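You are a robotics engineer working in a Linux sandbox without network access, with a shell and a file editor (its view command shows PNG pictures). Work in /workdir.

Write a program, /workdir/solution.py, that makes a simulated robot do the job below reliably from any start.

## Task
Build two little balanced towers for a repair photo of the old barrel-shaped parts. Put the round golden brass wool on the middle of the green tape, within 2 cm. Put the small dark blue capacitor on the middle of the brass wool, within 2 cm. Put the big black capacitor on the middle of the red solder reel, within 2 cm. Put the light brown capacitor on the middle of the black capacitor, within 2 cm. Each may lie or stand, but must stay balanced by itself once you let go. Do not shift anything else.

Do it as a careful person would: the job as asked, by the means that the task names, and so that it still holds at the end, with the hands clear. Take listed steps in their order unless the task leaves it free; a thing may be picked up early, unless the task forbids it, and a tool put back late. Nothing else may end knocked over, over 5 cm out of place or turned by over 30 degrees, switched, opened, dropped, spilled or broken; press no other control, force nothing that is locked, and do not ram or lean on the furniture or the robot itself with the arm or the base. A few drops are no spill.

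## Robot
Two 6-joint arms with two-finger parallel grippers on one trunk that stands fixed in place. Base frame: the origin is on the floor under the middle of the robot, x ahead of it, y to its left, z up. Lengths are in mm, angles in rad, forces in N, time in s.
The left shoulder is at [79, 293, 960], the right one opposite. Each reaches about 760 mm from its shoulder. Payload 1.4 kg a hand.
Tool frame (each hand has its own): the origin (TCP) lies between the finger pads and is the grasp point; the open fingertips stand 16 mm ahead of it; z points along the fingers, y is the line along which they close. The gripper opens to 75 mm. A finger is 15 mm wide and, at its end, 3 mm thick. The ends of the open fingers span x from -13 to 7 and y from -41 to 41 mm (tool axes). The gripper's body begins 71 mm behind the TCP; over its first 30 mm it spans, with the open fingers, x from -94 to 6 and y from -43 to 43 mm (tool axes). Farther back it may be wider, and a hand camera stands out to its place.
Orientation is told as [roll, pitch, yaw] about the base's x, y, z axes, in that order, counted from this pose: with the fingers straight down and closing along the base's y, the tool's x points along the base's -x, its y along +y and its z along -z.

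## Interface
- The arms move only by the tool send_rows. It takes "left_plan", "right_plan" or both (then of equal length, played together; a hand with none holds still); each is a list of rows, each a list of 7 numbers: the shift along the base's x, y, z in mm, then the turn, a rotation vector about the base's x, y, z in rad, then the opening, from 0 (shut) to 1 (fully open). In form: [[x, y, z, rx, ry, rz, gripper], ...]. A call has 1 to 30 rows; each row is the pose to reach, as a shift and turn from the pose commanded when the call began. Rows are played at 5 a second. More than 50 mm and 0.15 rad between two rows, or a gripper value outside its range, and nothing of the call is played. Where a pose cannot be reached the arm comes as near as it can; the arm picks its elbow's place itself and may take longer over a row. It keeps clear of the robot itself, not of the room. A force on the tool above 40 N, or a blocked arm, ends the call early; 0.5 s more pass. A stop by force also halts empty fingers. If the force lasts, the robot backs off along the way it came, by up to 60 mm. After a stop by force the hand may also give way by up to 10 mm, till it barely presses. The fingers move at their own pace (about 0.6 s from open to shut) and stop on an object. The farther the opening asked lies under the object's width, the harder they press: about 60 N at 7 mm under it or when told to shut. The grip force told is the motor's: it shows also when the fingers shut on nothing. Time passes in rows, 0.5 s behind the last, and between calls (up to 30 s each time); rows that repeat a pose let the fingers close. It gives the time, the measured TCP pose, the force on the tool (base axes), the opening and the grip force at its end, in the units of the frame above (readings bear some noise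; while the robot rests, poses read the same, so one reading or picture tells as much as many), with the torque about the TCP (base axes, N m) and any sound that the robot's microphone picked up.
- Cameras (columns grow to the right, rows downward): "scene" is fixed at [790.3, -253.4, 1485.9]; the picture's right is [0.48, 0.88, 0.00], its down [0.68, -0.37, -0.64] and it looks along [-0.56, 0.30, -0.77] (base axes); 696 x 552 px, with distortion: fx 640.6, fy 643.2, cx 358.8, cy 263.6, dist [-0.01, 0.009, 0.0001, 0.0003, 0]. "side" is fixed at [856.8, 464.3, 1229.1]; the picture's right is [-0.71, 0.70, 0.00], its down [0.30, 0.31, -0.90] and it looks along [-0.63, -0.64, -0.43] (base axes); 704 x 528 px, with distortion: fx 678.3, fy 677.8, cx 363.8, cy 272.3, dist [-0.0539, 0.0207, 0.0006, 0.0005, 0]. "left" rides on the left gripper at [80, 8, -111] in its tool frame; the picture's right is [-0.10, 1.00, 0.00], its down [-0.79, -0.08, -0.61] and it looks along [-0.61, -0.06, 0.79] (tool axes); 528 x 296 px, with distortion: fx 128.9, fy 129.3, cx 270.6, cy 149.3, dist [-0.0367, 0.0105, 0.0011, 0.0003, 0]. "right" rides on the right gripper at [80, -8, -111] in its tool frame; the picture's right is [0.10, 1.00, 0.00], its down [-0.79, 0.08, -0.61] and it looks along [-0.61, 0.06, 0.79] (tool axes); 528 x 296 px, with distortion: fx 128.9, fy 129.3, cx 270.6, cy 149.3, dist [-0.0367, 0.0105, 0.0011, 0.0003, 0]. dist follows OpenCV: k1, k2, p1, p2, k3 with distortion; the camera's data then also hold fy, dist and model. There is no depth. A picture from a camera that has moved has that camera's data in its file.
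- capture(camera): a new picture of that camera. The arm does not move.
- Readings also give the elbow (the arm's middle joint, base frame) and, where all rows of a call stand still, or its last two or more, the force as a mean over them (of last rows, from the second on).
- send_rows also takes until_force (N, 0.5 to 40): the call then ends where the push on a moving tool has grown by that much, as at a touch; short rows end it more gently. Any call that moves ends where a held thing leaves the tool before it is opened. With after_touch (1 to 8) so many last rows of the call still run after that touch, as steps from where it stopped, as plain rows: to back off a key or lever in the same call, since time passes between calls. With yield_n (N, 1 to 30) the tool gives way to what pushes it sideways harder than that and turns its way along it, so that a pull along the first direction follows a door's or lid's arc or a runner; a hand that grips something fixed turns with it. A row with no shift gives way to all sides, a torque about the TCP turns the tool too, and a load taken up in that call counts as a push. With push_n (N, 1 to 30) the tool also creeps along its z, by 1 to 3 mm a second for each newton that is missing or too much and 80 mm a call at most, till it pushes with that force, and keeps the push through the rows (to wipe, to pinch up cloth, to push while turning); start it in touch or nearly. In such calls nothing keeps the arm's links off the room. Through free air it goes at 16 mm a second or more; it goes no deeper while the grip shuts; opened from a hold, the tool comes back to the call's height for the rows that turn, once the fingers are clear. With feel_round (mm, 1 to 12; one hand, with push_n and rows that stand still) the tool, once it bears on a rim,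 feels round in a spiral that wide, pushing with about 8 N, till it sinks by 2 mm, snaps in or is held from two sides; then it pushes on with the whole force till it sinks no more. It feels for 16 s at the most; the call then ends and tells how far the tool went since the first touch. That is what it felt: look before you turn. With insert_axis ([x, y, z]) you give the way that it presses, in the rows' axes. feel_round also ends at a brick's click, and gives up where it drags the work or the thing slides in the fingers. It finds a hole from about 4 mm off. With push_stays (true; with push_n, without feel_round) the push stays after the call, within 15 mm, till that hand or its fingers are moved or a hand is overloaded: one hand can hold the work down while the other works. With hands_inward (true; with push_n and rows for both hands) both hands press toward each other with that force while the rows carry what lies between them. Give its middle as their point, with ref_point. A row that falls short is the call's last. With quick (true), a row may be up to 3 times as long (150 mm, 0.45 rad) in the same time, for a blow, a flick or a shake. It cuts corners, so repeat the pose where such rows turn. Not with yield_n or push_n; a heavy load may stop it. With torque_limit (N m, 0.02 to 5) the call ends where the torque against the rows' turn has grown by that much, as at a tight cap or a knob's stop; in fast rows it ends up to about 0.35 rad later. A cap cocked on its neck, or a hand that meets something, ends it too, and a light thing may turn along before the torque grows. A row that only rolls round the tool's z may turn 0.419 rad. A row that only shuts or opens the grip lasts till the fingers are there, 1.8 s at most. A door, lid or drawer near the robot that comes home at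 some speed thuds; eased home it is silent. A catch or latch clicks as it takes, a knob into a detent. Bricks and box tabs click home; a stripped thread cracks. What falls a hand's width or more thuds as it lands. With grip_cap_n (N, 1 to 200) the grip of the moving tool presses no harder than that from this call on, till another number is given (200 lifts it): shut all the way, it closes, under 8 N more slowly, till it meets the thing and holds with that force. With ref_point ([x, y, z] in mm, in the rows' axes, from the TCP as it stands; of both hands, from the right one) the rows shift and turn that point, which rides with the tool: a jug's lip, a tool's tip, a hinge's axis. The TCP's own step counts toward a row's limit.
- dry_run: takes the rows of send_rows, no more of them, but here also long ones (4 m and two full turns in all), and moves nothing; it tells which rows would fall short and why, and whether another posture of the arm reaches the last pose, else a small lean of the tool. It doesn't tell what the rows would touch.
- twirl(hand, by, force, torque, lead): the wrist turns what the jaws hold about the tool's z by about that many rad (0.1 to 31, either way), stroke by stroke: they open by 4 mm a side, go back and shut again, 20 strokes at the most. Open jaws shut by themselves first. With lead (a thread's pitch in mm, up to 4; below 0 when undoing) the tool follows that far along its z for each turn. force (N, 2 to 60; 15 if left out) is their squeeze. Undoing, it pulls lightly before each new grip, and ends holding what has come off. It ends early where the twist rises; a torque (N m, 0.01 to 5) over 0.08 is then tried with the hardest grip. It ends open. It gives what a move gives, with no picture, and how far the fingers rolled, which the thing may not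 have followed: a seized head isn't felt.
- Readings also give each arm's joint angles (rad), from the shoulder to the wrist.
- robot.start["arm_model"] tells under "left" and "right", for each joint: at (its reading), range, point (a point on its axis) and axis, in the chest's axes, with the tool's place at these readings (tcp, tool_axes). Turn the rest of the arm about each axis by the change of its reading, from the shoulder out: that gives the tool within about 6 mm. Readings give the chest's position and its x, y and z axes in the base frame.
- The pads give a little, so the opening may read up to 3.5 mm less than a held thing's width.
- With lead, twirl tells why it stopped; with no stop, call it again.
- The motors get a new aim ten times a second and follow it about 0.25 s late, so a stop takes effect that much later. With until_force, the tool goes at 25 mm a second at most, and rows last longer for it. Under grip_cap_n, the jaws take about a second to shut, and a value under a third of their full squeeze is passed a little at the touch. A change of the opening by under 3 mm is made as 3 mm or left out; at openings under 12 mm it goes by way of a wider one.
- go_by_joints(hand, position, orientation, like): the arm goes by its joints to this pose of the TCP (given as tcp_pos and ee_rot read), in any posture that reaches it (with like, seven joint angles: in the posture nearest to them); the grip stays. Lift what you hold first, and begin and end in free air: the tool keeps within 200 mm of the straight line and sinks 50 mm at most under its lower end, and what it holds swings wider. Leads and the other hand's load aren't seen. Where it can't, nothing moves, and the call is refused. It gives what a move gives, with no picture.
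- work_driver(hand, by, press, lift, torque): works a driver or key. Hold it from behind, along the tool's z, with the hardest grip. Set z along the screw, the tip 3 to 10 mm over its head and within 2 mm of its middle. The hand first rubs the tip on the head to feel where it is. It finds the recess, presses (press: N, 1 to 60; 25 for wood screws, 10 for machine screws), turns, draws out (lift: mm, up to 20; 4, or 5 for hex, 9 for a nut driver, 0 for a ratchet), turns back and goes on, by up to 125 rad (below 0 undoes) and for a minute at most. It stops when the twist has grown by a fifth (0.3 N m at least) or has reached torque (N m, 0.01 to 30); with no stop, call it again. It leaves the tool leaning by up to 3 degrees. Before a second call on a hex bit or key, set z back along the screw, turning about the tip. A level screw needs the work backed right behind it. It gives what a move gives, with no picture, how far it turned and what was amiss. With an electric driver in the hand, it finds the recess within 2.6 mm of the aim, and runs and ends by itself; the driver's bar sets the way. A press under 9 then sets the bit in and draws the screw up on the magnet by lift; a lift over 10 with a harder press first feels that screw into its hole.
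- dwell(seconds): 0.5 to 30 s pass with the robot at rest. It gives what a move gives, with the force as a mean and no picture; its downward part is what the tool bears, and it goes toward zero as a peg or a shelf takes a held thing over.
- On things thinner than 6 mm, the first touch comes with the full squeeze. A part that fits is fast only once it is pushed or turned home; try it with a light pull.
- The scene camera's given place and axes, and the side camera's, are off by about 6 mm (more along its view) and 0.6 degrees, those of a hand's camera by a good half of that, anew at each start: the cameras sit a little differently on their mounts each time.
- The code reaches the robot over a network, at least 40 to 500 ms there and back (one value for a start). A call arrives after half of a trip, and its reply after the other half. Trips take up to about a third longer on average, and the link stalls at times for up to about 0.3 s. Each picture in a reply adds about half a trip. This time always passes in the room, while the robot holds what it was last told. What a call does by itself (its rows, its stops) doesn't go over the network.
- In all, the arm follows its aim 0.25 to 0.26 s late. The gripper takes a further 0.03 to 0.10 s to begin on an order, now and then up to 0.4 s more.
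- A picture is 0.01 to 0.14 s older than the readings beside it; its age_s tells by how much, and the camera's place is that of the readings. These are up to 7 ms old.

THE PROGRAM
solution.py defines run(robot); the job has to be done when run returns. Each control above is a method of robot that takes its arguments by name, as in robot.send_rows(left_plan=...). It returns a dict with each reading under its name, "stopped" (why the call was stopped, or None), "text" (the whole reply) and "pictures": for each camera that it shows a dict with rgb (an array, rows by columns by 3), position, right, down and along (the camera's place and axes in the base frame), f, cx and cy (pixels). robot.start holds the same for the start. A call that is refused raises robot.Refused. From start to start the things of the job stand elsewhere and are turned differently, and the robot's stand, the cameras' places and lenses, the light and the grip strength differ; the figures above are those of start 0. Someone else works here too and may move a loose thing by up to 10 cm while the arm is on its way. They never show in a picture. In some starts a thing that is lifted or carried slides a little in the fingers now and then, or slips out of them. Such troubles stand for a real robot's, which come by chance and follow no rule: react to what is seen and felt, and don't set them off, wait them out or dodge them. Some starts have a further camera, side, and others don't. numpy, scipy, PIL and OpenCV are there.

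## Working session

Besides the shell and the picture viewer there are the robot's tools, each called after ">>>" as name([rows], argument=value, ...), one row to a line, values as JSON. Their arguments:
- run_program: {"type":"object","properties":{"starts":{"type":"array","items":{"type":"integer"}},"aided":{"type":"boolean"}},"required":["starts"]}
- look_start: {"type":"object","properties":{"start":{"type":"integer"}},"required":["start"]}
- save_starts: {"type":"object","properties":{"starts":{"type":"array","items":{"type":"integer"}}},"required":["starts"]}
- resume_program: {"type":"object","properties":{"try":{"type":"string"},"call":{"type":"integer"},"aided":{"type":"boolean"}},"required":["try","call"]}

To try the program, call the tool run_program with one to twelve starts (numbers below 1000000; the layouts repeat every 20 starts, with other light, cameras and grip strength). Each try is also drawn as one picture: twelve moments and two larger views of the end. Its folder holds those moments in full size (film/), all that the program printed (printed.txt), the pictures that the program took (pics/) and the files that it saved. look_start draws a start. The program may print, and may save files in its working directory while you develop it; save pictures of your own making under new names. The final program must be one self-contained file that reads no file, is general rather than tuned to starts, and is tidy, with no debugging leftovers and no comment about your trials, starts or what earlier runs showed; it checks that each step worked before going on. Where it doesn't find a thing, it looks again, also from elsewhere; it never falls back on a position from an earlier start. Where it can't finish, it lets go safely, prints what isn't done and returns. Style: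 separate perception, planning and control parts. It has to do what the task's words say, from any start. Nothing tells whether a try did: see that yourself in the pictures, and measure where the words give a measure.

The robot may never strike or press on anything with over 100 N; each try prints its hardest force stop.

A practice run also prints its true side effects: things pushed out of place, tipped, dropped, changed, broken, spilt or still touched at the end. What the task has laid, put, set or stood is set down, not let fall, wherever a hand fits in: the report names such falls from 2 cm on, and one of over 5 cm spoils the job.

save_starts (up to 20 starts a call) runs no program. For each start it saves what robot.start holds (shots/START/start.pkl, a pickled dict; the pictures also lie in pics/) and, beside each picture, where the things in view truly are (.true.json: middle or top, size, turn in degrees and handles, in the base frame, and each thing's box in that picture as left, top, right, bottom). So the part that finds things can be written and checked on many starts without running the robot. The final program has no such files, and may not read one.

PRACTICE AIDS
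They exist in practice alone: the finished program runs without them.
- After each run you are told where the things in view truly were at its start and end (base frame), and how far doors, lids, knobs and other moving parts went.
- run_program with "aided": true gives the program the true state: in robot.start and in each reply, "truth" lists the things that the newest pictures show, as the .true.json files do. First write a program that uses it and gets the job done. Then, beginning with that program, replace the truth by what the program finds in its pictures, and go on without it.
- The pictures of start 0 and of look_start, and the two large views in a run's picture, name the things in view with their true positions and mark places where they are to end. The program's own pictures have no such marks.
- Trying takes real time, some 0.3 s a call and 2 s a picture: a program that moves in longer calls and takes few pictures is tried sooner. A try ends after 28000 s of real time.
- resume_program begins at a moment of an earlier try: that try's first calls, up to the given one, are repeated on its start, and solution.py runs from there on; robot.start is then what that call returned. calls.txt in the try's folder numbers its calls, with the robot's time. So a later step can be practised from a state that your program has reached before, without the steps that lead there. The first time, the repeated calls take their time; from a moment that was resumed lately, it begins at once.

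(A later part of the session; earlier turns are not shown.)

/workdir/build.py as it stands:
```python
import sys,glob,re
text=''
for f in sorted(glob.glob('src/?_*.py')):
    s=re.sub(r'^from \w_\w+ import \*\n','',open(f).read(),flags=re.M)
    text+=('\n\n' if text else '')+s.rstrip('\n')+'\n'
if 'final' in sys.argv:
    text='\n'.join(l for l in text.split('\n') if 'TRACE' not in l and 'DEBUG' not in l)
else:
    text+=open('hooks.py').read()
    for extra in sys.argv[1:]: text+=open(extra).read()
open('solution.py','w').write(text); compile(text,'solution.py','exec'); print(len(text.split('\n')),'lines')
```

```bash
cd /workdir && cat src/e_plan.py
```

```text
from d_world import *
# ======================================================================================
# Planning: which hand, which grasp, which way
# ======================================================================================

LEANS = np.radians(np.arange(-20, 56, 5))
HEADINGS = np.arange(36) * np.pi / 18
SKEWS = np.radians([0, 180, -25, 25, 155, 205])
HOVER, SAFE_GAP, RELAY_COST = 60.0, 20.0, 3.0
TIP_CORNERS, PAD_MIDDLE = np.array([(6.0, 0.0, 16.0), (-10.0, 0.0, 16.0)]), -1.0
BEAM_FRONT, BEAM_TOP = 175.0, 870.0
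# Where a thing is to go: onto a support or a place on the bench, at one of some headings with their costs.
Target = namedtuple("Target", "support place headings costs")
Plan = namedtuple("Plan", "cost hand lean heading target")


def grasp(name, centre, heading, lean):
    """Tool poses that hold a thing at this place, with the fingertips just above its foot."""
    kind, axes = KINDS[name], tool_axes(heading, lean)
    height = (1.5 if kind.length else 6.0) + np.max(-axes[..., 2, :] @ TIP_CORNERS.T, -1) - kind.below
    along = (height + PAD_MIDDLE * axes[..., 2, 0]) / -axes[..., 2, 2]
    return Pose(centre - PAD_MIDDLE * axes[..., 0] - along[..., None] * axes[..., 2], axes)


def opening_for(name):
    return 2 * KINDS[name].radius + (18 if KINDS[name].length else 25)


def barrier(value, least, ample):
    return np.where(value < least, np.inf, 3 * np.clip((ample - value) / (ample - least), 0, None) ** 2)


def tilt_cost(tilt, stood_on_end):
    """Cost of setting a thing down at another lean than it was taken at. One that stood is to be laid over."""
    if stood_on_end:
        return np.where(np.abs(tilt) > 0.9, 4 * (np.pi / 2 - np.abs(tilt)), np.inf)
    return np.where(np.abs(tilt) < 0.65, (tilt / 0.07) ** 2, np.inf)


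class Planner:
    def __init__(self, world):
        self.world = world
        self.footprint = cv2.convexHull(np.float32([body.pose.p[:2] for body in world.bodies()] or [(0, 0)]))

    def clearance(self, centres, radii, left_out):
        """Least gap between some balls (last axis) and the things or the robot's beam."""
        gaps = [np.hypot(np.maximum(centres[..., 0] - BEAM_FRONT, 0), np.maximum(centres[..., 2] - BEAM_TOP, 0))]
        for name, pose in self.world.bodies(*left_out):
            kind, offset = KINDS[name], centres - pose.p
            half = max(kind.length / 2 - 4, 0)
            offset -= np.clip(offset @ pose.R[:, 2], -half, half)[..., None] * pose.R[:, 2]
            gaps.append(np.hypot(np.maximum(np.linalg.norm(offset[..., :2], axis=-1) - kind.radius, 0),
                                 np.maximum(offset[..., 2] - kind.above, 0)))
        return (np.min(gaps, 0) - radii).min(-1)

    def strain(self, hand, tool, width, left_out):
        """Cost of tool poses and of hovering behind them: reach, joint ranges and room."""
        arm, cost = self.world.kinematics[hand], 0.0
        for pose in (tool, tool.backed(HOVER / 2), tool.backed(HOVER)):
            angles, spare = arm.solve(pose)
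            room = np.minimum(angles - arm.limits[:, 0], arm.limits[:, 1] - angles).min(-1)
            balls = hull(pose, width)
            headroom = (balls[..., 2] - HULL[:, 4])[..., HULL[:, 0] == 0].min(-1) - self.world.level(None)
            gap = np.minimum(self.clearance(balls, HULL[:, 4], left_out), headroom)
            cost = np.maximum(cost, barrier(spare, 8, 45) + barrier(room, 0.1, 0.3) + barrier(gap, -1, 15))
        return cost

    def table(self, hand, name, centre, support, headings, leans):
        """Cost of holding a thing at a place, for each lean (rows) and heading."""
        lean, heading = (grid.ravel() for grid in np.meshgrid(leans, headings, indexing="ij"))
        cost = self.strain(hand, grasp(name, centre, heading, lean), opening_for(name), [name, support])
        # The arm moves finest sideways, and a thing on a barrel has least room sideways.
        askew = np.sin(heading - self.world.kinematics[hand].azimuth(centre)) ** 2
        cost += ((lean - 0.26) / 0.5) ** 2 + askew * (2.0 if support and KINDS[support].length else 0.3)
        return cost.reshape(len(leans), -1)

    def picks(self, hand, name):
        """Headings at which to take a thing and their costs. The jaws can square a capacitor that lies askew."""
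        pose, headings, costs = self.world.poses[name], HEADINGS, 0.0
        if on_side(Body(name, pose)):
            headings, costs = yaw_of(pose) + SKEWS, 7 * np.abs(np.sin(SKEWS))
        return headings, costs + self.table(hand, name, pose.p, self.world.supports[name], headings, LEANS)

    def destination(self, name, target):
        """Where a thing's centre is to end, and the heading from which the target's headings count."""
        place, heading = target.place, 0.0
        if target.support:
            pose = self.world.poses[target.support]
            place, heading = pose.p[:2], yaw_of(pose) if KINDS[target.support].length else 0.0
        return np.append(place, self.world.level(target.support) + KINDS[name].below), heading

    def places(self, hand, name, target, leans=LEANS):
        centre, heading = self.destination(name, target)
        return self.table(hand, name, centre, target.support, heading + target.headings, leans) + target.costs

    def target_on(self, name, support):
        """A capacitor goes along a capacitor; so one that is to bear another is turned to suit that one."""
        if KINDS[support].length:
            turns = np.radians([0, 180]) + np.radians([[0], [-15], [15], [-35], [35], [90]])
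            return Target(support, None, turns.ravel(), 10 * np.abs(np.sin(turns.ravel())))
        target = Target(support, None, HEADINGS, np.zeros(len(HEADINGS)))
        rider = next((upper for upper, lower in STEPS if lower == name), None)
        if not (KINDS[name].length and self.world.knows(rider)):
            return target
        centre = self.destination(name, target)[0] + (KINDS[name].above + KINDS[rider].below) * UP
        costs = np.min([self.table(hand, rider, centre, name, HEADINGS, LEANS)
                        + np.minimum(self.picks(hand, rider)[1].min(1, keepdims=True), RELAY_COST)
                        for hand in HANDS], (0, 1))
        return target._replace(costs=np.minimum(np.minimum(costs, np.roll(costs, len(HEADINGS) // 2)), 12))

    def free_places(self, name):
        """Bare places between where the things first lay, so surely on the bench; the roomiest first."""
        scored, backdrop = [], self.world.backdrop
        for spot in tiles(WORK_AREA, 25, self.world.level(None)):
            body = resting(name, *spot[:3], postures(name)[0])
            inside = cv2.pointPolygonTest(self.footprint, spot[:2], True)
            room = float(self.clearance(body.pose.p[None], KINDS[name].radius, [name]))
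            if inside > 5 and room > 25 and not (backdrop and backdrop.cluttered(body, 30)):
                scored.append((min(room, 70) + min(inside, 40), body.pose.p[:2]))
        places = []
        for _, place in sorted(scored, key=lambda item: -item[0]):
            if all(np.linalg.norm(place - other) > 45 for other in places):
                places.append(place)
        return places[:6]

    def direct(self, name, target):
        """The cheapest way to bring a thing to a target in one grasp."""
        plans, tilts = [], tilt_cost(LEANS[:, None] - LEANS, on_end(self.world.body(name)))
        for hand in HANDS:
            headings, picks = self.picks(hand, name)
            costs = picks.min(1) + (self.places(hand, name, target).min(1) + tilts).min(1)
            row = costs.argmin()
            plans.append(Plan(costs[row], hand, LEANS[row], headings[picks[row].argmin()], target))
        return min(plans, key=lambda plan: plan.cost)

    def plan(self, name, support):
        """The next grasp toward laying a thing on a support (None: aside), perhaps by way of the bench."""
        plans, target = [], self.target_on(name, support) if support else None
        if target:
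            plans.append(self.direct(name, target))
            if plans[0].cost < RELAY_COST + target.costs.min():
                return plans[0]
            finals = [self.places(hand, name, target).min(1, keepdims=True) for hand in HANDS]
        for place in self.free_places(name):
            stop = Target(None, place, HEADINGS, np.zeros(len(HEADINGS)))
            if target:
                costs = np.min([self.places(hand, name, stop) + final for hand, final in zip(HANDS, finals)], (0, 1))
                costs = np.minimum(costs, np.roll(costs, len(HEADINGS) // 2) if KINDS[name].length else costs.min())
                stop = stop._replace(costs=costs + RELAY_COST)
            plans.append(self.direct(name, stop))
        return min((plan for plan in plans if np.isfinite(plan.cost)), key=lambda plan: plan.cost, default=None)

    def release(self, target, heading, lean):
        """The tool pose at which the held thing rests on a target."""
        name = self.world.held
        centre, zero = self.destination(name, target)
        axes, held = tool_axes(zero + heading, lean), self.world.poses[name]
        return Pose(centre + (foot(name, axes @ held.R) - KINDS[name].below) * UP - axes @ held.p, axes)

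    def landing(self, target):
        """Cost, heading and lean for setting the held thing down: as level as can be."""
        world = self.world
        leans = np.append(LEANS, world.held_lean)
        tilts = tilt_cost(leans - world.held_lean, world.held_on_end)
        costs = self.places(world.holder, world.held, target, leans) + tilts[:, None]
        row, column = np.unravel_index(costs.argmin(), costs.shape)
        return costs[row, column], target.headings[column], leans[row]

    def refuge(self):
        """The handiest place on the bench for the held thing."""
        here = self.world.body(self.world.held).pose.p[:2]
        targets = [Target(None, place, HEADINGS, np.linalg.norm(place - here) / 60)
                   for place in self.free_places(self.world.held)]
        return min(targets, key=lambda target: self.landing(target)[0], default=None)

    def route(self, hand, goal, width):
        """Legs of poses that swing round the arm's base to a goal, no higher than is needed to pass clear."""
        world, arm = self.world, self.world.kinematics[hand]

        def coordinates(pose):
            azimuth, (heading, lean, bank) = arm.azimuth(pose.p), tool_angles(pose.R)
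            return [azimuth, np.linalg.norm((pose.p - arm.base)[:2]), pose.p[2], wrap(heading - azimuth), lean, bank]

        def between(first, last):
            azimuth, radius, z, heading, lean, bank = np.linspace(first, last, 120).T
            places = np.column_stack([radius * np.cos(azimuth), radius * np.sin(azimuth), z - arm.base[2]])
            return Pose(arm.base + places, tool_axes(azimuth + heading, lean, bank))

        ends = np.array([coordinates(world.poses[hand]), coordinates(goal)])
        for floor in ends[:, 2].min() + np.arange(0, 150, 12):
            raised = ends.copy()
            raised[:, 2] = np.maximum(raised[:, 2], floor)
            path = between(*raised)
            gaps = self.clearance(hull(path, width), HULL[:, 4], [world.held])
            if world.held and world.holder == hand:
                load = path.p + path.R @ world.poses[world.held].p
                gaps = np.minimum(gaps, self.clearance(load[:, None], KINDS[world.held].radius + 3, [world.held]))
            needed = [gaps[end] - 1 + 0.3 * np.linalg.norm(path.p - path.p[end], axis=1) for end in (0, -1)]
            if np.all(gaps >= np.minimum(np.minimum(*needed), SAFE_GAP)):
                break
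        stops = [ends[0], *raised, ends[1]]
        return [between(first, last) for first, last in zip(stops, stops[1:]) if np.any(first != last)]

    def parks(self, hand, view):
        """Poses beside the bench for an arm, those first that hide least from a fixed camera."""
        arm, outward = self.world.kinematics[hand], 1 if hand == "left" else -1
        points = [spot[:3] for spot in tiles(WORK_AREA, 40, self.world.level(None))]
        pixels = np.clip(view.project(points), 0, view.size - 1).astype(int)
        weights = np.array([1.0 if cv2.pointPolygonTest(self.footprint, point[:2], True) > -40 else 0.1
                            for point in points])
        scored = []
        for azimuth, cost in ((0.6, 0.0), (0.3, 0.1), (0.0, 0.2), (0.95, 0.3)):
            place = arm.base + turn(UP, outward * azimuth) @ [255, 0, self.world.level(None) + 220 - arm.base[2]]
            pose = Pose(place, tool_axes(outward * azimuth, 0.0))
            hidden = view.arm_mask(arm, pose, OPEN_WIDTH)[pixels[:, 1], pixels[:, 0]] > 0
            scored.append((cost + weights @ hidden, pose))
        return [pose for _, pose in sorted(scored, key=lambda item: item[0])]

    def lookouts(self, names):
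        """Hands and poses from which to look over the bench, those near the things' last places first."""
        last = [self.world.poses[name].p for name in names if name in self.world.poses] or [np.zeros(3)]
        found = []
        for (hand, side), x, y in product((("left", 1), ("right", -1)), (400, 530), (70, 240)):
            place = np.array([x, side * y, self.world.level(None) + 115])
            pose = Pose(place, tool_axes(self.world.kinematics[hand].azimuth(place), 0.15 if x < 500 else 0.45))
            found.append((np.linalg.norm(last - place, axis=1).min(), hand, pose))
        return [item[1:] for item in sorted(found, key=lambda item: item[0])]
```

```bash
cd /workdir && cat src/f_act.py; cat hooks.py
```

```text
from e_plan import *
# ======================================================================================
# Control: moving one arm
# ======================================================================================

GRIP_FORCE = 20.0
ROW_TURN, ROWS_A_CALL = 0.1, 20
# How far friction lets each joint trail its command.
SLACK = np.array([0.0035, 0.012, 0.0085, 0.006, 0.006, 0.005])


class Setback(Exception):
    """Something did not go as planned; the job is to look again and plan anew."""


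class Arm:
    """Moves a hand by shifts from where it is estimated to be."""

    def __init__(self, robot, world, hand):
        self.robot, self.world, self.hand = robot, world, hand
        self.opening, self.commanded, self.adrift = OPEN_WIDTH, world.readings[hand], 0

    @property
    def pose(self):
        return self.world.poses[self.hand]

    @property
    def reading(self):
        return self.world.readings[self.hand]

    @property
    def slopes(self):
        return self.world.kinematics[self.hand].slopes(self.reading)

    @property
    def load(self):
        return self.world.held if self.world.holder == self.hand else None

    def grips(self, name):
        return abs(self.world.widths[self.hand] + 0.5 - 2 * KINDS[name].radius) < 1.5 + 0.2 * KINDS[name].radius

    def send(self, changes, **options):
        """Play rows; true if nothing stopped them."""
        rows = [[*map(float, change), self.opening / OPEN_WIDTH] for change in changes]
        try:
            reply = self.robot.send_rows(**{f"{self.hand}_plan": rows}, **options)
        except self.robot.Refused as refusal:
            raise Setback(f"a move was refused ({refusal})") from None
        self.world.follow(self.hand, reply)
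        self.commanded = self.commanded.nudged(changes[-1])
        if reply["stopped"]:
            self.commanded, self.adrift = self.reading, 4
        if self.load and self.opening == 0 and self.world.widths[self.hand] < 1.4 * KINDS[self.load].radius:
            title, self.opening = KINDS[self.load].title, opening_for(self.load)
            self.world.let_go(None)
            raise Setback(f"the {title} slipped out of the fingers")
        return not reply["stopped"]

    def take_up(self, change):
        """What to add to a change of pose so that each joint's slack is taken up the way it is to turn."""
        slopes = self.slopes
        way, lag = np.clip(slopes @ change / 0.003, -1, 1), slopes @ self.commanded.minus(self.reading)
        extra = np.linalg.lstsq(slopes, way * np.clip(SLACK - np.sign(way) * lag, 0, 3 * SLACK), rcond=1e-6)[0]
        return extra / max(1.0, np.linalg.norm(extra[:3]) / 25, np.linalg.norm(extra[3:]) / ROW_TURN)

    def anchor(self, change):
        """A stop leaves the command unknown; but a joint that has just turned far trails it by its slack."""
        slopes = self.slopes
        way, lag = slopes @ change, slopes @ self.commanded.minus(self.reading)
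        lag = np.where(np.abs(way) > 2.5 * SLACK, np.sign(way) * SLACK, lag)
        self.commanded, self.adrift = self.reading.nudged(np.linalg.solve(slopes, lag)), self.adrift - 1

    def borne(self):
        """How much higher the tool stands than friction explains after sinking: something bears it."""
        slopes = self.slopes
        sag = np.linalg.solve(slopes, SLACK * np.clip(slopes[:, 2] * 1000, -1, 1))[2]
        return (self.reading.p - self.commanded.p)[2] - sag

    def shift(self, change, rest=0):
        """A short straight move, with some rows of rest after it."""
        count = min(int(max(np.linalg.norm(change[:3]) / 10, np.linalg.norm(change[3:]) / ROW_TURN)) + 1, ROWS_A_CALL)
        self.send(self.take_up(change) + np.outer(np.minimum(np.arange(count + rest + 1) / count, 1), change))

    def rise(self, height):
        self.shift(np.append(height * UP, np.zeros(3)))

    def follow(self, path):
        """Go along a dense path of poses."""
        pace, poses = 20.0 if self.load else 35.0, [Pose(*pose) for pose in zip(*path)]
        steps = [np.linalg.norm(b.minus(a).reshape(2, 3), axis=1) / (pace, ROW_TURN) for a, b in zip(poses, poses[1:])]
        progress = np.append(0, np.cumsum(np.max(steps, 1)))
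        marks = np.linspace(0, progress[-1], int(np.ceil(progress[-1] + 1e-6)) + 1)
        poses = [poses[index] for index in np.searchsorted(progress, marks)]
        for first in range(0, len(poses) - 1, ROWS_A_CALL):
            if not self.send([pose.minus(poses[first]) for pose in poses[first + 1:first + ROWS_A_CALL + 1]]):
                raise Setback(f"the {self.hand} arm was stopped on its way")
        if self.adrift:
            self.anchor(poses[-1].minus(poses[-4:][0]))

    def off(self, goal):
        """How far a goal is: ahead, sideways and up, and by how much it is turned."""
        error = goal.minus(self.pose)
        return np.append(error[:3] @ turn(UP, tool_angles(goal.R)[0]), np.linalg.norm(error[3:]))

    def settle(self, goal, tolerance, tries=6):
        """Close in on a goal from above; the joints stick, so it may take several steps."""
        for _ in range(tries):
            error, off = goal.minus(self.pose), self.off(goal)
            if 0 < off[2] < 4 or (off[2] < 0 and self.borne() > 3):
                off[2] = 0
            if np.all(np.abs(off) <= tolerance):
                break
            error[:3] = turn(UP, tool_angles(goal.R)[0]) @ (off * (np.abs(off) > 0.5 * np.array(tolerance)))[:3]
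            error[3:] *= off[3] > 0.7 * tolerance[3]
            self.shift(error)

    def lower(self, goal, beyond=6.0, firmness=2.0):
        """Come down in small steps till something bears the tool (true) or it is that far beyond a goal.

        The farther above the goal, the clearer the touch has to be. The pressure is then taken off.
        """
        for _ in range(20):
            _, sideways, up, _ = self.off(goal)
            if self.borne() > firmness + 0.6 * max(-up - 1, 0):
                self.send([np.append(self.borne() * UP, np.zeros(3))])
                return True
            if up > beyond:
                break
            across = goal.R[:, 1] * sideways * (abs(sideways) > 0.6 and up < -2.5)
            self.shift(np.append(across + min(-2.0, 0.35 * up) * UP, np.zeros(3)), rest=2)
        return False

    def set_fingers(self, opening):
        self.opening = float(min(opening, OPEN_WIDTH))
        self.send(np.zeros((3, 6)), grip_cap_n=GRIP_FORCE)


# ======================================================================================
# Control: the job
# ======================================================================================

TRIES_A_STEP, NEAR_MIDDLE = 7, 14.0
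ROUGH, CLOSE, FINE = (4.0, 3.0, 4.0, 0.05), (2.5, 1.5, 2.0, 0.035), (2.5, 0.8, 2.0, 0.035)


class Job:
    def __init__(self, robot):
        self.robot, self.world = robot, World(robot.start)
        self.arms = {hand: Arm(robot, self.world, hand) for hand in HANDS}
        self.fixed_cameras = [camera for camera in ("scene", "side") if camera in robot.start["pictures"]]
        self.planner = self.parks = None
        self.unsettled, self.uncalibrated = set(), list(HANDS)

    def begin(self):
        """Find the things in the first picture and choose where the arms are to wait."""
        scene = self.world.view("scene", self.robot.start["pictures"]["scene"])
        for name in KINDS:
            self.world.recover(scene, name)
        self.planner = Planner(self.world)
        self.parks = {hand: self.planner.parks(hand, scene) for hand in HANDS}

    def calibrate(self):
        """Put the arms aside and measure how the hand cameras sit."""
        start = self.robot.start
        for hand in list(self.uncalibrated):
            self.travel(hand, self.parks[hand][0])
            shots = [(View(hand, start["pictures"][hand]), start[f"{hand}_gripper_width"]),
                     (self.capture(hand), self.world.widths[hand])]
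            self.world.mounts[hand] = fit_mount(hand, shots)
            self.uncalibrated.remove(hand)

    def capture(self, camera):
        return self.world.view(camera, self.robot.capture(camera=camera)["pictures"][camera])

    def travel(self, hand, goal):
        arm = self.arms[hand]
        if np.any(np.abs(arm.off(goal)) > (15, 15, 15, 0.15)):
            for leg in self.planner.route(hand, goal, max(arm.opening, self.world.widths[hand])):
                arm.follow(leg)

    # ---- looking

    def look(self, camera, wanted=(), thorough=()):
        """Take a picture in, and search it for wanted things that are not where they were."""
        world, view = self.world, self.capture(camera)
        seen = world.observe(view, wanted, thorough)
        if camera == "scene" and world.backdrop:
            world.backdrop.compare(view)
        seen |= {name for name in KINDS if name in wanted and not world.knows(name) and world.recover(view, name)}
        if camera == "scene" and not world.backdrop and all(map(world.knows, KINDS)):
            world.backdrop = Backdrop(view, world.bodies())
            self.planner = Planner(world)
        return seen

    def outlooks(self, missing):
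        """Cameras to look with, the arms having been put in place for each."""
        for choice in range(2):
            for hand in HANDS:
                self.travel(hand, self.parks[hand][choice])
            yield from self.fixed_cameras
        for hand, pose in self.planner.lookouts(missing):
            other = HANDS[1 - HANDS.index(hand)]
            self.travel(other, self.parks[other][0])
            self.arms[hand].opening = OPEN_WIDTH
            self.travel(hand, pose)
            yield hand

    def survey(self):
        """Check where each thing is; look from elsewhere for those that do not show."""
        missing = set(KINDS)
        for camera in self.outlooks(missing):
            missing -= self.look(camera, missing, self.unsettled & missing)
            missing |= {name for name in KINDS if not self.world.knows(name)}
            if not missing:
                break
        self.unsettled.clear()
        if self.world.backdrop:
            self.world.backdrop.expire()
        for hand in HANDS:
            self.travel(hand, self.parks[hand][0])

    def stays(self, name, cameras):
        """Look for a thing till a camera has it; false if it has left its place."""
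        place = self.world.poses[name].p
        for camera in cameras:
            self.look(camera, [name])
            if self.world.knows(name):
                return np.linalg.norm(self.world.poses[name].p - place) < 15
        raise Setback(f"the {KINDS[name].title} does not show where it was")

    def awaits(self, target):
        """Look at the target of the held thing; false if it has been moved."""
        hand = self.world.holder
        if target.support:
            return self.stays(self.world.tower(target.support)[-1], [hand, *self.fixed_cameras])
        self.look(hand)
        return True

    # ---- handling

    def pick(self, name, plan):
        world, arm, title = self.world, self.arms[plan.hand], KINDS[name].title
        first_yaw, lies = yaw_of(world.poses[name]), on_side(world.body(name))

        def goal():
            pose = world.poses[name]
            turned = wrap(yaw_of(pose) - first_yaw, np.pi) if lies else 0.0
            return grasp(name, pose.p, plan.heading + turned, plan.lean)

        arm.opening = opening_for(name)
        self.travel(plan.hand, goal().backed(HOVER))
        if not world.recognises(self.capture(plan.hand), name) or arm.off(goal())[3] > 0.45:
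            raise Setback(f"the {title} does not lie as it did")
        for distance, tolerance in ((38, ROUGH), (20, CLOSE)):
            arm.settle(goal().backed(distance), tolerance)
            if not self.stays(name, [plan.hand]):
                raise Setback(f"the {title} has been moved")
        arm.settle(goal().shifted(9 * UP), CLOSE)
        arm.lower(goal(), 6 if lies else -1.5)
        TRACE2(self, arm, goal)
        if np.any(np.abs(arm.off(goal())) > (8, 5, 8, 0.1)):
            raise Setback(f"the fingers do not get round the {title}")
        arm.set_fingers(0)
        self.unsettled.add(name)
        if not arm.grips(name):
            arm.set_fingers(opening_for(name))
            world.refute(name)
            raise Setback(f"the fingers missed the {title}")
        world.take(plan.hand, name)
        TRACE3(self, arm)
        arm.rise(30)

    def bring(self, target):
        """Carry the held thing to just above a target; gives the heading and lean, or None if the target moves."""
        world, arm = self.world, self.arms[self.world.holder]
        cost, heading, lean = self.planner.landing(target)
        if not np.isfinite(cost):
            raise Setback(f"the {KINDS[world.held].title} cannot be brought to its place")
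        if target.support:
            world.loosen(target.support, DRIFT)
        self.travel(arm.hand, self.planner.release(target, heading, lean).backed(36))
        if not self.awaits(target):
            return None
        arm.settle(self.planner.release(target, heading, lean).shifted(20 * UP), CLOSE)
        return (heading, lean) if self.awaits(target) else None

    def put(self, target):
        world, arm, name = self.world, self.arms[self.world.holder], self.world.held
        narrow = bool(target.support and KINDS[target.support].length)

        def goal(gap=0.0):
            return self.planner.release(target, *angles).shifted(gap * UP)

        for attempt in range(5):
            angles = self.bring(target)
            if angles:
                arm.settle(goal(11), CLOSE)
                self.look(arm.hand)
                arm.settle(goal(10), FINE if narrow else CLOSE)
                bears = arm.lower(goal(), firmness=3.5 if narrow else 2.0)
                self.look(arm.hand)
                if bears and np.all(np.abs(arm.off(goal())[:3]) < (8, 2.0 + 0.3 * attempt if narrow else 7, 12)):
                    return self.release(arm, target.support)
            arm.rise(25)
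        raise Setback(f"the {KINDS[name].title} does not come to rest in its place")

    def release(self, arm, support):
        name = arm.load
        arm.set_fingers(opening_for(name))
        self.world.let_go(support)
        arm.rise(38)
        self.world.observe(self.capture(arm.hand), [name], [name])

    def set_down(self, arm):
        """Lay the held thing on a bare place or, failing that, on whatever is under it."""
        refuge = self.planner.refuge()
        try:
            if refuge:
                return self.put(refuge)
        except Setback as setback:
            print(f"Setback: {setback}.")
        if arm.load:
            height = self.world.body(arm.load).pose.p[2] - self.world.level(None) - KINDS[arm.load].below
            arm.lower(arm.pose.shifted(-height * UP))
            self.release(arm, None)

    def clear_up(self):
        """After a setback: set down what is held, and get the hands up."""
        for arm, _ in product(self.arms.values(), range(2)):
            try:
                if arm.pose.p[2] < self.world.level(None) + 70:
                    arm.rise(30)
                if arm.load:
                    self.set_down(arm)
            except Setback as setback:
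                print(f"Setback: {setback}.")

    def stands(self, name, support):
        world = self.world
        return (world.knows(name) and world.knows(support) and world.supports[name] == support
                and not on_end(world.body(name))
                and np.linalg.norm((world.poses[name].p - world.poses[support].p)[:2]) < NEAR_MIDDLE)

    def work_on(self, name, support):
        """One grasp toward a step: first of anything that lies in its way, else of the thing itself."""
        world = self.world
        for other in KINDS:
            if other != name and world.knows(other) and world.supports[other] in (name, support):
                name, support = other, None
        plan = self.planner.plan(name, None if on_end(world.body(name)) else support)
        if plan is None:
            raise Setback(f"no grasp brings the {KINDS[name].title} to its place")
        self.pick(name, plan)
        self.put(plan.target)

    def next_step(self, tries):
        for name, support in STEPS:
            ready = all(self.stands(*step) for step in STEPS if step[0] == support)
            if (ready and not self.stands(name, support) and tries[name] < TRIES_A_STEP
                    and self.world.knows(name) and self.world.knows(support)):
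                return name, support
        return None

    def carry_out(self):
        tries = dict.fromkeys(KINDS, 0)
        for _ in range(TRIES_A_STEP * len(STEPS)):
            try:
                self.calibrate()
                self.survey()
                step = self.next_step(tries)
                if step is None:
                    return
                tries[step[0]] += 1
                self.work_on(*step)
            except (Setback, np.linalg.LinAlgError) as setback:
                print(f"Setback: {setback}.")
                self.clear_up()

    def report(self):
        for name, support in STEPS:
            state = "Done" if self.stands(name, support) else "NOT DONE"
            print(f"{state}: the {KINDS[name].title} on the middle of the {KINDS[support].title}.")


def run(robot):
    job = Job(robot)
    job.begin()
    job.carry_out()
    job.report()

# ---- development hooks ----
import pickle, time, traceback
np.set_printoptions(precision=1, suppress=True, linewidth=220)
SH={'tape':'insulating tape','reel':'reel of solder wire','wool':'brass wool','black':'big black capacitor','blue':'dark blue capacitor','brown':'bulged brown capacitor'}
LOG=[]; TRUTH={}; VERB=[]
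def V(*a): VERB.append(' '.join(str(x) for x in a))
def P(*a): V(*a); print(*a)
def tc(n):
    t=TRUTH.get(SH[n])
    if not t: return None
    c=np.array(t['centre'],float); y=np.radians(t['yaw']); o={'reel':(-10.5,-7.5),'black':(2,0),'blue':(1.7,0)}.get(n,(0,0))
    return c+turn(UP,y)@[*o,{'tape':.5,'wool':-2.3}.get(n,0)]
class Spy:
    def __init__(s,r):
        s.r=r; s.start=r.start; s.Refused=r.Refused; s.n=0; s.note('start',{},r.start)
    def note(s,k,kw,r):
        for t in r.get('truth') or []: TRUTH[t['name']]=t
        q={a:b for a,b in r.items() if a!='text'}
        if q.get('pictures'): q['pictures']={c:{a:b for a,b in p.items() if a!='rgb'} for c,p in q['pictures'].items()}
        LOG.append((k,kw,q)); return r
    def capture(s,**kw):
        s.n+=1; V('#%d capture'%s.n,kw['camera']); return s.note('capture',kw,s.r.capture(**kw))
    def send_rows(s,**kw):
        s.n+=1; r=s.note('send_rows',kw,s.r.send_rows(**kw)); h='left' if 'left_plan' in kw else 'right'; rows=kw[h+'_plan']
        V('#%d'%s.n,h[0],len(rows),np.array(rows[-1][:3]),np.degrees(rows[-1][3:6]),'->',np.array(r[h+'_tcp_pos']),'F',r[h+'_wrist_force'],'w',r[h+'_gripper_width'],(r['stopped'] or '')[:60]); return r
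def TRACE(w,view,name,res,surprise):
    if __import__('sys')._getframe(2).f_code.co_name=='oddness': return
    V('      %-5s sc %.2f sur %4.1f nz %4.1f'%(name,res.score,surprise,res.noise),res.amounts[:3],np.degrees(res.amounts[3:]),'sd',np.sqrt(np.diag(res.covariance))[:3])
def spy(cls,name,before=None,after=None):
    f=getattr(cls,name)
    def g(s,*a,**k):
        if before: before(s,*a,**k)
        r=f(s,*a,**k)
        if after: after(s,r,*a,**k)
        return r
    setattr(cls,name,g)
def rel(w,n,s):
    if tc(n) is None or not s or tc(s) is None: return ''
    h=tool_angles(w.poses[w.holder].R)[0]; R=turn(UP,h); up=KINDS[n].below+KINDS[s].above
    return 'est %s true %s tilt %s'%((w.body(n).pose.p-w.poses[s].p)@R-up*UP,(tc(n)-tc(s))@R-up*UP,TRUTH[SH[n]]['tilt'])
CUR={}; EV=[]; DEPTH=[0]
def record(name):
    f=getattr(World,name)
    def g(w,*a,**k):
        if not DEPTH[0]:
            b=[(x.camera if isinstance(x,View) else None if isinstance(x,dict) else list(x) if isinstance(x,set) else x) for x in a]
            EV.append((name,b,len(LOG)-1,{h:tuple(m) for h,m in w.mounts.items()} if name=='view' else None))
        DEPTH[0]+=1
        try: return f(w,*a,**k)
        finally: DEPTH[0]-=1
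    setattr(World,name,g)
for _n in 'follow take let_go view observe recognises recover refute loosen'.split(): record(_n)
def TRACE3(job,arm): job.capture(arm.hand)
def TRACE2(job,arm,goal): V('   grasp off',arm.off(goal())[:3],'borne %.1f'%arm.borne())
spy(Planner,'plan',after=lambda s,r,n,sup:V('PLAN',n,sup,r and (r.hand,'cost %.1f lean %.0f head %.0f'%(r.cost,np.degrees(r.lean),np.degrees(wrap(r.heading))),r.target.support or r.target.place),'call',len(LOG)))
spy(Job,'put',before=lambda s,t:CUR.update(n=s.world.held,s=t.support),after=lambda s,r,t:(V('   laid',CUR['n'],rel(s.world,CUR['n'],CUR['s']),'roll %.0f'%np.degrees(roll_of(s.world.poses[CUR['n']])),'known',s.world.knows(CUR['n'])),CUR.clear()))
def looked(s,r,cam,*a):
    w=s.world; V('   seen',sorted(r),*(['err',w.poses[cam].minus(w.readings[cam])*[1,1,1,57,57,57]] if cam in HANDS else []),*(['held',w.poses[w.held].p] if w.held else []),rel(w,CUR['n'],CUR['s']) if CUR and w.held else '')
spy(Job,'look',after=lambda s,r,*a,**k:looked(s,r,*a))
spy(World,'let_go',before=lambda w,sup:(V if sup else P)('   let go',w.held,rel(w,w.held,sup),'held',w.poses[w.held].p,'call',len(LOG)))
spy(World,'recover',after=lambda w,r,v,n:(V if len(LOG)==1 and r else P)('   recover',n,v.camera,r,*([w.poses[n].p,w.supports[n],'roll %.0f'%np.degrees(roll_of(w.poses[n])),'true',tc(n)] if r else [])))
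def _sh(s,r,change,**k):
    d=s.world.readings[s.hand].minus(s._b); V('      asked',change[:3],'miss',(d-change)[:3]@turn(UP,tool_angles(s.pose.R)[0]),'deg',np.degrees(d-change)[3:],'borne %.1f'%s.borne())
spy(Arm,'shift',before=lambda s,*a,**k:setattr(s,'_b',s.world.readings[s.hand]),after=_sh)
spy(Job,'survey',after=lambda s,r:V('SURVEY',{n:(str(s.world.poses[n].p-tc(n)) if tc(n) is not None else '') for n in KINDS if s.world.knows(n)},'bench %.1f'%s.world.level(None)))
_quality=quality
def quality(*a):
    n=len(DEBUG); r=_quality(*a); V('      quality',a[1].name,a[3],'%.2f'%r,np.round(DEBUG[-1],2).tolist() if len(DEBUG)>n else ''); return r
_search=search
def search(*a,**k):
    r=_search(*a,**k); V('   search',a[1],[(round(float(f.quality),2),str(f.body.pose.p),f.support,'END'*int(on_end(f.body))) for f in r[:4]]); return r
_run=run
_print=print
def print(*a,**k):
    if a and str(a[0]).startswith(('Setback','NOT DONE')): V(*a)
    if not (a and str(a[0]).startswith('Done')): _print(*a,**k)
def run(robot):
    t0=time.process_time()
    try: _run(Spy(robot))
    except Exception: traceback.print_exc(file=__import__('sys').stdout)
    V('cpu %.0f'%(time.process_time()-t0))
    if not globals().get('REPLAY'): pickle.dump((LOG,EV),open('log.pkl','wb'))
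    open(globals().get('REPLAY') or 'verb.txt','w').write('\n'.join(VERB))
```

```bash
cd /workdir && python3 build.py final && awk 'length>120{print FILENAME": "FNR": "length}' solution.py; python3 -m pyflakes solution.py 2>&1 | head; grep -n "TRACE\|DEBUG" solution.py
```

```text
1612 lines
solution.py: 532: 121
solution.py: 545: 122
solution.py: 547: 132
python3.13: No module named pyflakes
```

>>> run_program(starts=[100,101,102,103,104,105])

```text
start 100: the program ran to its end; ended at 221 s after 135 calls; force stops 0; side effects: none; picture: runs/020_start100/film.png
truly, at the start (base frame, mm): brass wool middle [407.0, -119.0, 794.0], turned -109.0 degrees; insulating tape middle [498.0, -146.0, 789.0], turned 173.0 degrees; dark blue capacitor middle [461.0, 140.0, 788.0], turned 165.0 degrees; big black capacitor middle [396.0, 77.0, 791.0], turned 25.0 degrees; reel of solder wire middle [510.0, -25.0, 794.0], turned 8.0 degrees; bulged brown capacitor middle [514.0, 119.0, 789.0], turned 108.0 degrees; green penlight cell middle [640.0, 80.0, 787.0], turned -66.0 degrees; pliers middle [647.0, 261.0, 788.0], turned -106.0 degrees; white penlight cell middle [648.0, 18.0, 787.0], turned -138.0 degrees; test socket switch middle [370.0, -750.0, 690.0], turned to 12.0 degrees (shut -12.0, open 12.0)
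truly, at the end (base frame, mm): brass wool middle [493.0, -149.0, 813.0], turned -120.0 degrees; insulating tape middle [498.0, -146.0, 789.0], turned 173.0 degrees; dark blue capacitor middle [494.0, -150.0, 836.0], turned 131.0 degrees; big black capacitor middle [502.0, -33.0, 819.0], turned -39.0 degrees; reel of solder wire middle [510.0, -25.0, 794.0], turned 8.0 degrees; bulged brown capacitor middle [501.0, -32.0, 839.0], turned 141.0 degrees; dusting brush middle [637.0, 490.0, 788.0], turned -89.0 degrees
truly, parts that move: test socket switch turns from -12 (shut) to 12 (open) degrees: 12 at the start, 12 to 12 on the way, 12 at the end; soldering station switch turns from -12 (shut) to 12 (open) degrees: -12 at the start, -12 to -12 on the way, -12 at the end; desk fan speed dial turns from 0 (shut) to 120 (open) degrees: 0 at the start, 0 to 0 on the way, 0 at the end
Done: the brass wool on the middle of the green tape.
Done: the dark blue capacitor on the middle of the brass wool.
Done: the big black capacitor on the middle of the red reel.
Done: the light brown capacitor on the middle of the big black capacitor.

start 101: the program ran to its end; ended at 198 s after 129 calls; force stops 0; side effects: none; picture: runs/020_start101/film.png
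truly, at the start (base frame, mm): brass wool middle [512.0, -114.0, 794.0], turned -55.0 degrees; insulating tape middle [478.0, 3.0, 789.0], turned 26.0 degrees; dark blue capacitor middle [315.0, -26.0, 788.0], turned -61.0 degrees; big black capacitor middle [326.0, 73.0, 791.0], turned 178.0 degrees; reel of solder wire middle [418.0, 121.0, 794.0], turned 56.0 degrees; bulged brown capacitor middle [334.0, -127.0, 789.0], turned 95.0 degrees; green penlight cell middle [590.0, 30.0, 787.0], turned -66.0 degrees; pliers middle [597.0, 211.0, 788.0], turned -106.0 degrees; white penlight cell middle [598.0, -32.0, 787.0], turned -138.0 degrees; green timing board middle [630.0, -210.0, 785.0], turned -90.0 degrees; cement resistor middle [600.0, -320.0, 784.0], turned -20.0 degrees; flux brush middle [685.0, 200.0, 788.0], turned -77.0 degrees; cross screwdriver middle [675.0, -15.0, 795.0], turned -107.0 degrees
truly, at the end (base frame, mm): brass wool middle [477.0, 2.0, 813.0], turned -35.0 degrees; insulating tape middle [478.0, 3.0, 789.0], turned 26.0 degrees; dark blue capacitor middle [474.0, 4.0, 836.0], turned -40.0 degrees; big black capacitor middle [415.0, 112.0, 819.0], turned 149.0 degrees; reel of solder wire middle [418.0, 121.0, 794.0], turned 56.0 degrees; bulged brown capacitor middle [408.0, 118.0, 839.0], turned 151.0 degrees; dusting brush middle [587.0, 440.0, 788.0], turned -89.0 degrees; sponge middle [560.0, 640.0, 796.0]; cement resistor middle [600.0, -320.0, 784.0], turned -20.0 degrees; pliers middle [597.0, 211.0, 788.0], turned -106.0 degrees
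truly, parts that move: desk fan speed dial turns from 0 (shut) to 120 (open) degrees: 0 at the start, 0 to 0 on the way, 0 at the end; desk fan vanes turns from 0 (shut) to 180 (open) degrees: 0 at the start, 0 to 0 on the way, 0 at the end
Done: the brass wool on the middle of the green tape.
Done: the dark blue capacitor on the middle of the brass wool.
Done: the big black capacitor on the middle of the red reel.
Done: the light brown capacitor on the middle of the big black capacitor.

start 102: the program ran to its end; ended at 255 s after 137 calls; force stops 0; side effects: none; picture: runs/020_start102/film.png
truly, at the start (base frame, mm): brass wool middle [446.0, -199.0, 794.0], turned -176.0 degrees; insulating tape middle [560.0, -183.0, 789.0], turned -94.0 degrees; dark blue capacitor middle [540.0, 80.0, 788.0], turned 51.0 degrees; big black capacitor middle [512.0, 147.0, 791.0], turned 12.0 degrees; reel of solder wire middle [590.0, 166.0, 794.0], turned 173.0 degrees; bulged brown capacitor middle [417.0, 167.0, 789.0], turned 169.0 degrees; pliers middle [697.0, 261.0, 788.0], turned -106.0 degrees; green penlight cell middle [690.0, 80.0, 787.0], turned -66.0 degrees; test socket switch middle [420.0, -750.0, 690.0], turned to 12.0 degrees (shut -12.0, open 12.0); white penlight cell middle [698.0, 18.0, 787.0], turned -138.0 degrees
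truly, at the end (base frame, mm): brass wool middle [561.0, -185.0, 813.0], turned -173.0 degrees; insulating tape middle [560.0, -183.0, 789.0], turned -94.0 degrees; dark blue capacitor middle [559.0, -187.0, 836.0], turned 9.0 degrees; big black capacitor middle [601.0, 171.0, 819.0], turned -10.0 degrees; reel of solder wire middle [590.0, 166.0, 794.0], turned 173.0 degrees; bulged brown capacitor middle [603.0, 171.0, 839.0], turned 171.0 degrees
truly, parts that move: test socket switch turns from -12 (shut) to 12 (open) degrees: 12 at the start, 12 to 12 on the way, 12 at the end; temperature dial turns from -120 (shut) to 120 (open) degrees: -120 at the start, -120 to -120 on the way, -120 at the end; desk fan speed dial turns from 0 (shut) to 120 (open) degrees: 0 at the start, 0 to 0 on the way, 0 at the end; soldering station switch turns from -12 (shut) to 12 (open) degrees: -12 at the start, -12 to -12 on the way, -12 at the end; desk fan vanes turns from 0 (shut) to 180 (open) degrees: 0 at the start, 0 to 0 on the way, 0 at the end
Done: the brass wool on the middle of the green tape.
Done: the dark blue capacitor on the middle of the brass wool.
Done: the big black capacitor on the middle of the red reel.
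Done: the light brown capacitor on the middle of the big black capacitor.

start 103: the program ran to its end; ended at 245 s after 131 calls; force stops 0; side effects: none; picture: runs/020_start103/film.png
truly, at the start (base frame, mm): brass wool middle [476.0, -113.0, 794.0], turned -115.0 degrees; insulating tape middle [506.0, -23.0, 789.0], turned -44.0 degrees; dark blue capacitor middle [453.0, 177.0, 788.0], turned 31.0 degrees; big black capacitor middle [405.0, 46.0, 791.0], turned -5.0 degrees; reel of solder wire middle [558.0, 155.0, 794.0], turned 83.0 degrees; bulged brown capacitor middle [397.0, 117.0, 789.0], turned 59.0 degrees; green penlight cell middle [640.0, 130.0, 787.0], turned -66.0 degrees; pliers middle [647.0, 311.0, 788.0], turned -106.0 degrees; white penlight cell middle [648.0, 68.0, 787.0], turned -138.0 degrees; test socket switch middle [370.0, -700.0, 690.0], turned to 12.0 degrees (shut -12.0, open 12.0); spare cord plug middle [525.0, -704.0, 787.0], turned -90.0 degrees; brass spring middle [407.0, -802.0, 805.0], turned 118.0 degrees; rosin stick middle [436.0, -799.0, 808.0], turned -92.0 degrees; cross screwdriver middle [725.0, 85.0, 795.0], turned -107.0 degrees; flux brush middle [735.0, 300.0, 788.0], turned -77.0 degrees
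truly, at the end (base frame, mm): brass wool middle [506.0, -23.0, 813.0], turned -110.0 degrees; insulating tape middle [506.0, -23.0, 789.0], turned -44.0 degrees; dark blue capacitor middle [503.0, -21.0, 836.0], turned -40.0 degrees; big black capacitor middle [562.0, 145.0, 819.0], turned -20.0 degrees; reel of solder wire middle [558.0, 154.0, 794.0], turned 83.0 degrees; bulged brown capacitor middle [560.0, 146.0, 839.0], turned -19.0 degrees; spare cord plug middle [525.0, -704.0, 787.0], turned -90.0 degrees; dusting brush middle [637.0, 540.0, 788.0], turned -89.0 degrees; brass spring middle [407.0, -802.0, 805.0], turned 118.0 degrees; rosin stick middle [436.0, -799.0, 808.0], turned -92.0 degrees; pliers middle [647.0, 311.0, 788.0], turned -106.0 degrees
truly, parts that move: test socket switch turns from -12 (shut) to 12 (open) degrees: 12 at the start, 12 to 12 on the way, 12 at the end; soldering station switch turns from -12 (shut) to 12 (open) degrees: -12 at the start, -12 to -12 on the way, -12 at the end; desk fan speed dial turns from 0 (shut) to 120 (open) degrees: 0 at the start, 0 to 0 on the way, 0 at the end; desk fan vanes turns from 0 (shut) to 180 (open) degrees: 0 at the start, 0 to 0 on the way, 0 at the end
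Done: the brass wool on the middle of the green tape.
Done: the dark blue capacitor on the middle of the brass wool.
Done: the big black capacitor on the middle of the red reel.
Done: the light brown capacitor on the middle of the big black capacitor.

start 104: the program ran to its end; ended at 251 s after 134 calls; force stops 0; side effects: none; picture: runs/020_start104/film.png
truly, at the start (base frame, mm): brass wool middle [487.0, -172.0, 794.0], turned -3.0 degrees; insulating tape middle [615.0, -135.0, 789.0], turned -30.0 degrees; dark blue capacitor middle [534.0, -104.0, 788.0], turned 21.0 degrees; big black capacitor middle [426.0, 158.0, 791.0], turned 63.0 degrees; reel of solder wire middle [562.0, 162.0, 794.0], turned -144.0 degrees; bulged brown capacitor middle [456.0, 84.0, 789.0], turned 103.0 degrees
truly, at the end (base frame, mm): brass wool middle [611.0, -136.0, 813.0], turned 2.0 degrees; insulating tape middle [615.0, -135.0, 789.0], turned -30.0 degrees; dark blue capacitor middle [612.0, -138.0, 836.0], turned 20.0 degrees; big black capacitor middle [564.0, 174.0, 819.0], turned -11.0 degrees; reel of solder wire middle [562.0, 162.0, 794.0], turned -143.0 degrees; bulged brown capacitor middle [558.0, 176.0, 839.0], turned 169.0 degrees
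truly, parts that move: soldering station switch turns from -12 (shut) to 12 (open) degrees: -12 at the start, -12 to -12 on the way, -12 at the end; temperature dial turns from -120 (shut) to 120 (open) degrees: -120 at the start, -120 to -120 on the way, -120 at the end; flux remover spray trigger turns from 0 (shut) to 20 (open) degrees: -0 at the start, -0 to -0 on the way, -0 at the end; desk fan speed dial turns from 0 (shut) to 120 (open) degrees: 0 at the start, 0 to 0 on the way, 0 at the end; desk fan vanes turns from 0 (shut) to 180 (open) degrees: 0 at the start, 0 to 0 on the way, 0 at the end
Setback: the brass wool does not lie as it did.
Done: the brass wool on the middle of the green tape.
Done: the dark blue capacitor on the middle of the brass wool.
Done: the big black capacitor on the middle of the red reel.
Done: the light brown capacitor on the middle of the big black capacitor.

start 105: the program ran to its end; ended at 216 s after 134 calls; force stops 0; side effects: none; picture: runs/020_start105/film.png
truly, at the start (base frame, mm): brass wool middle [335.0, -189.0, 794.0], turned 134.0 degrees; insulating tape middle [487.0, -28.0, 789.0], turned -77.0 degrees; dark blue capacitor middle [395.0, 72.0, 788.0], turned -67.0 degrees; big black capacitor middle [388.0, 187.0, 791.0], turned -60.0 degrees; reel of solder wire middle [468.0, 72.0, 794.0], turned -83.0 degrees; bulged brown capacitor middle [310.0, -32.0, 789.0], turned 80.0 degrees; pliers middle [597.0, 261.0, 788.0], turned -106.0 degrees; green penlight cell middle [590.0, 80.0, 787.0], turned -66.0 degrees; white penlight cell middle [598.0, 18.0, 787.0], turned -138.0 degrees; flux brush middle [685.0, 250.0, 788.0], turned -77.0 degrees; cross screwdriver middle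 [675.0, 35.0, 795.0], turned -107.0 degrees; cement resistor middle [600.0, -270.0, 784.0], turned -20.0 degrees; test socket switch middle [320.0, -750.0, 690.0], turned to 12.0 degrees (shut -12.0, open 12.0); spare cord plug middle [475.0, -754.0, 787.0], turned -90.0 degrees; dusting brush middle [587.0, 490.0, 788.0], turned -89.0 degrees; soldering iron cord middle [663.0, -421.0, 786.0]
truly, at the end (base frame, mm): brass wool middle [484.0, -30.0, 813.0], turned 144.0 degrees; insulating tape middle [487.0, -28.0, 789.0], turned -77.0 degrees; dark blue capacitor middle [481.0, -27.0, 836.0], turned -41.0 degrees; big black capacitor middle [460.0, 84.0, 819.0], turned -30.0 degrees; reel of solder wire middle [468.0, 72.0, 794.0], turned -83.0 degrees; bulged brown capacitor middle [454.0, 88.0, 839.0], turned 150.0 degrees; dusting brush middle [587.0, 490.0, 788.0], turned -89.0 degrees; pliers middle [597.0, 261.0, 788.0], turned -106.0 degrees; cement resistor middle [600.0, -270.0, 784.0], turned -20.0 degrees; spare cord plug middle [475.0, -754.0, 787.0], turned -90.0 degrees; sponge middle [560.0, 690.0, 796.0]; soldering iron cord middle [663.0, -421.0, 786.0]
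truly, parts that move: test socket switch turns from -12 (shut) to 12 (open) degrees: 12 at the start, 12 to 12 on the way, 12 at the end; desk fan speed dial turns from 0 (shut) to 120 (open) degrees: 0 at the start, 0 to 0 on the way, 0 at the end; flux remover spray trigger turns from 0 (shut) to 20 (open) degrees: -0 at the start, -0 to -0 on the way, -0 at the end; desk fan vanes turns from 0 (shut) to 180 (open) degrees: 0 at the start, 0 to 0 on the way, 0 at the end
Done: the brass wool on the middle of the green tape.
Done: the dark blue capacitor on the middle of the brass wool.
Done: the big black capacitor on the middle of the red reel.
Done: the light brown capacitor on the middle of the big black capacitor.
```

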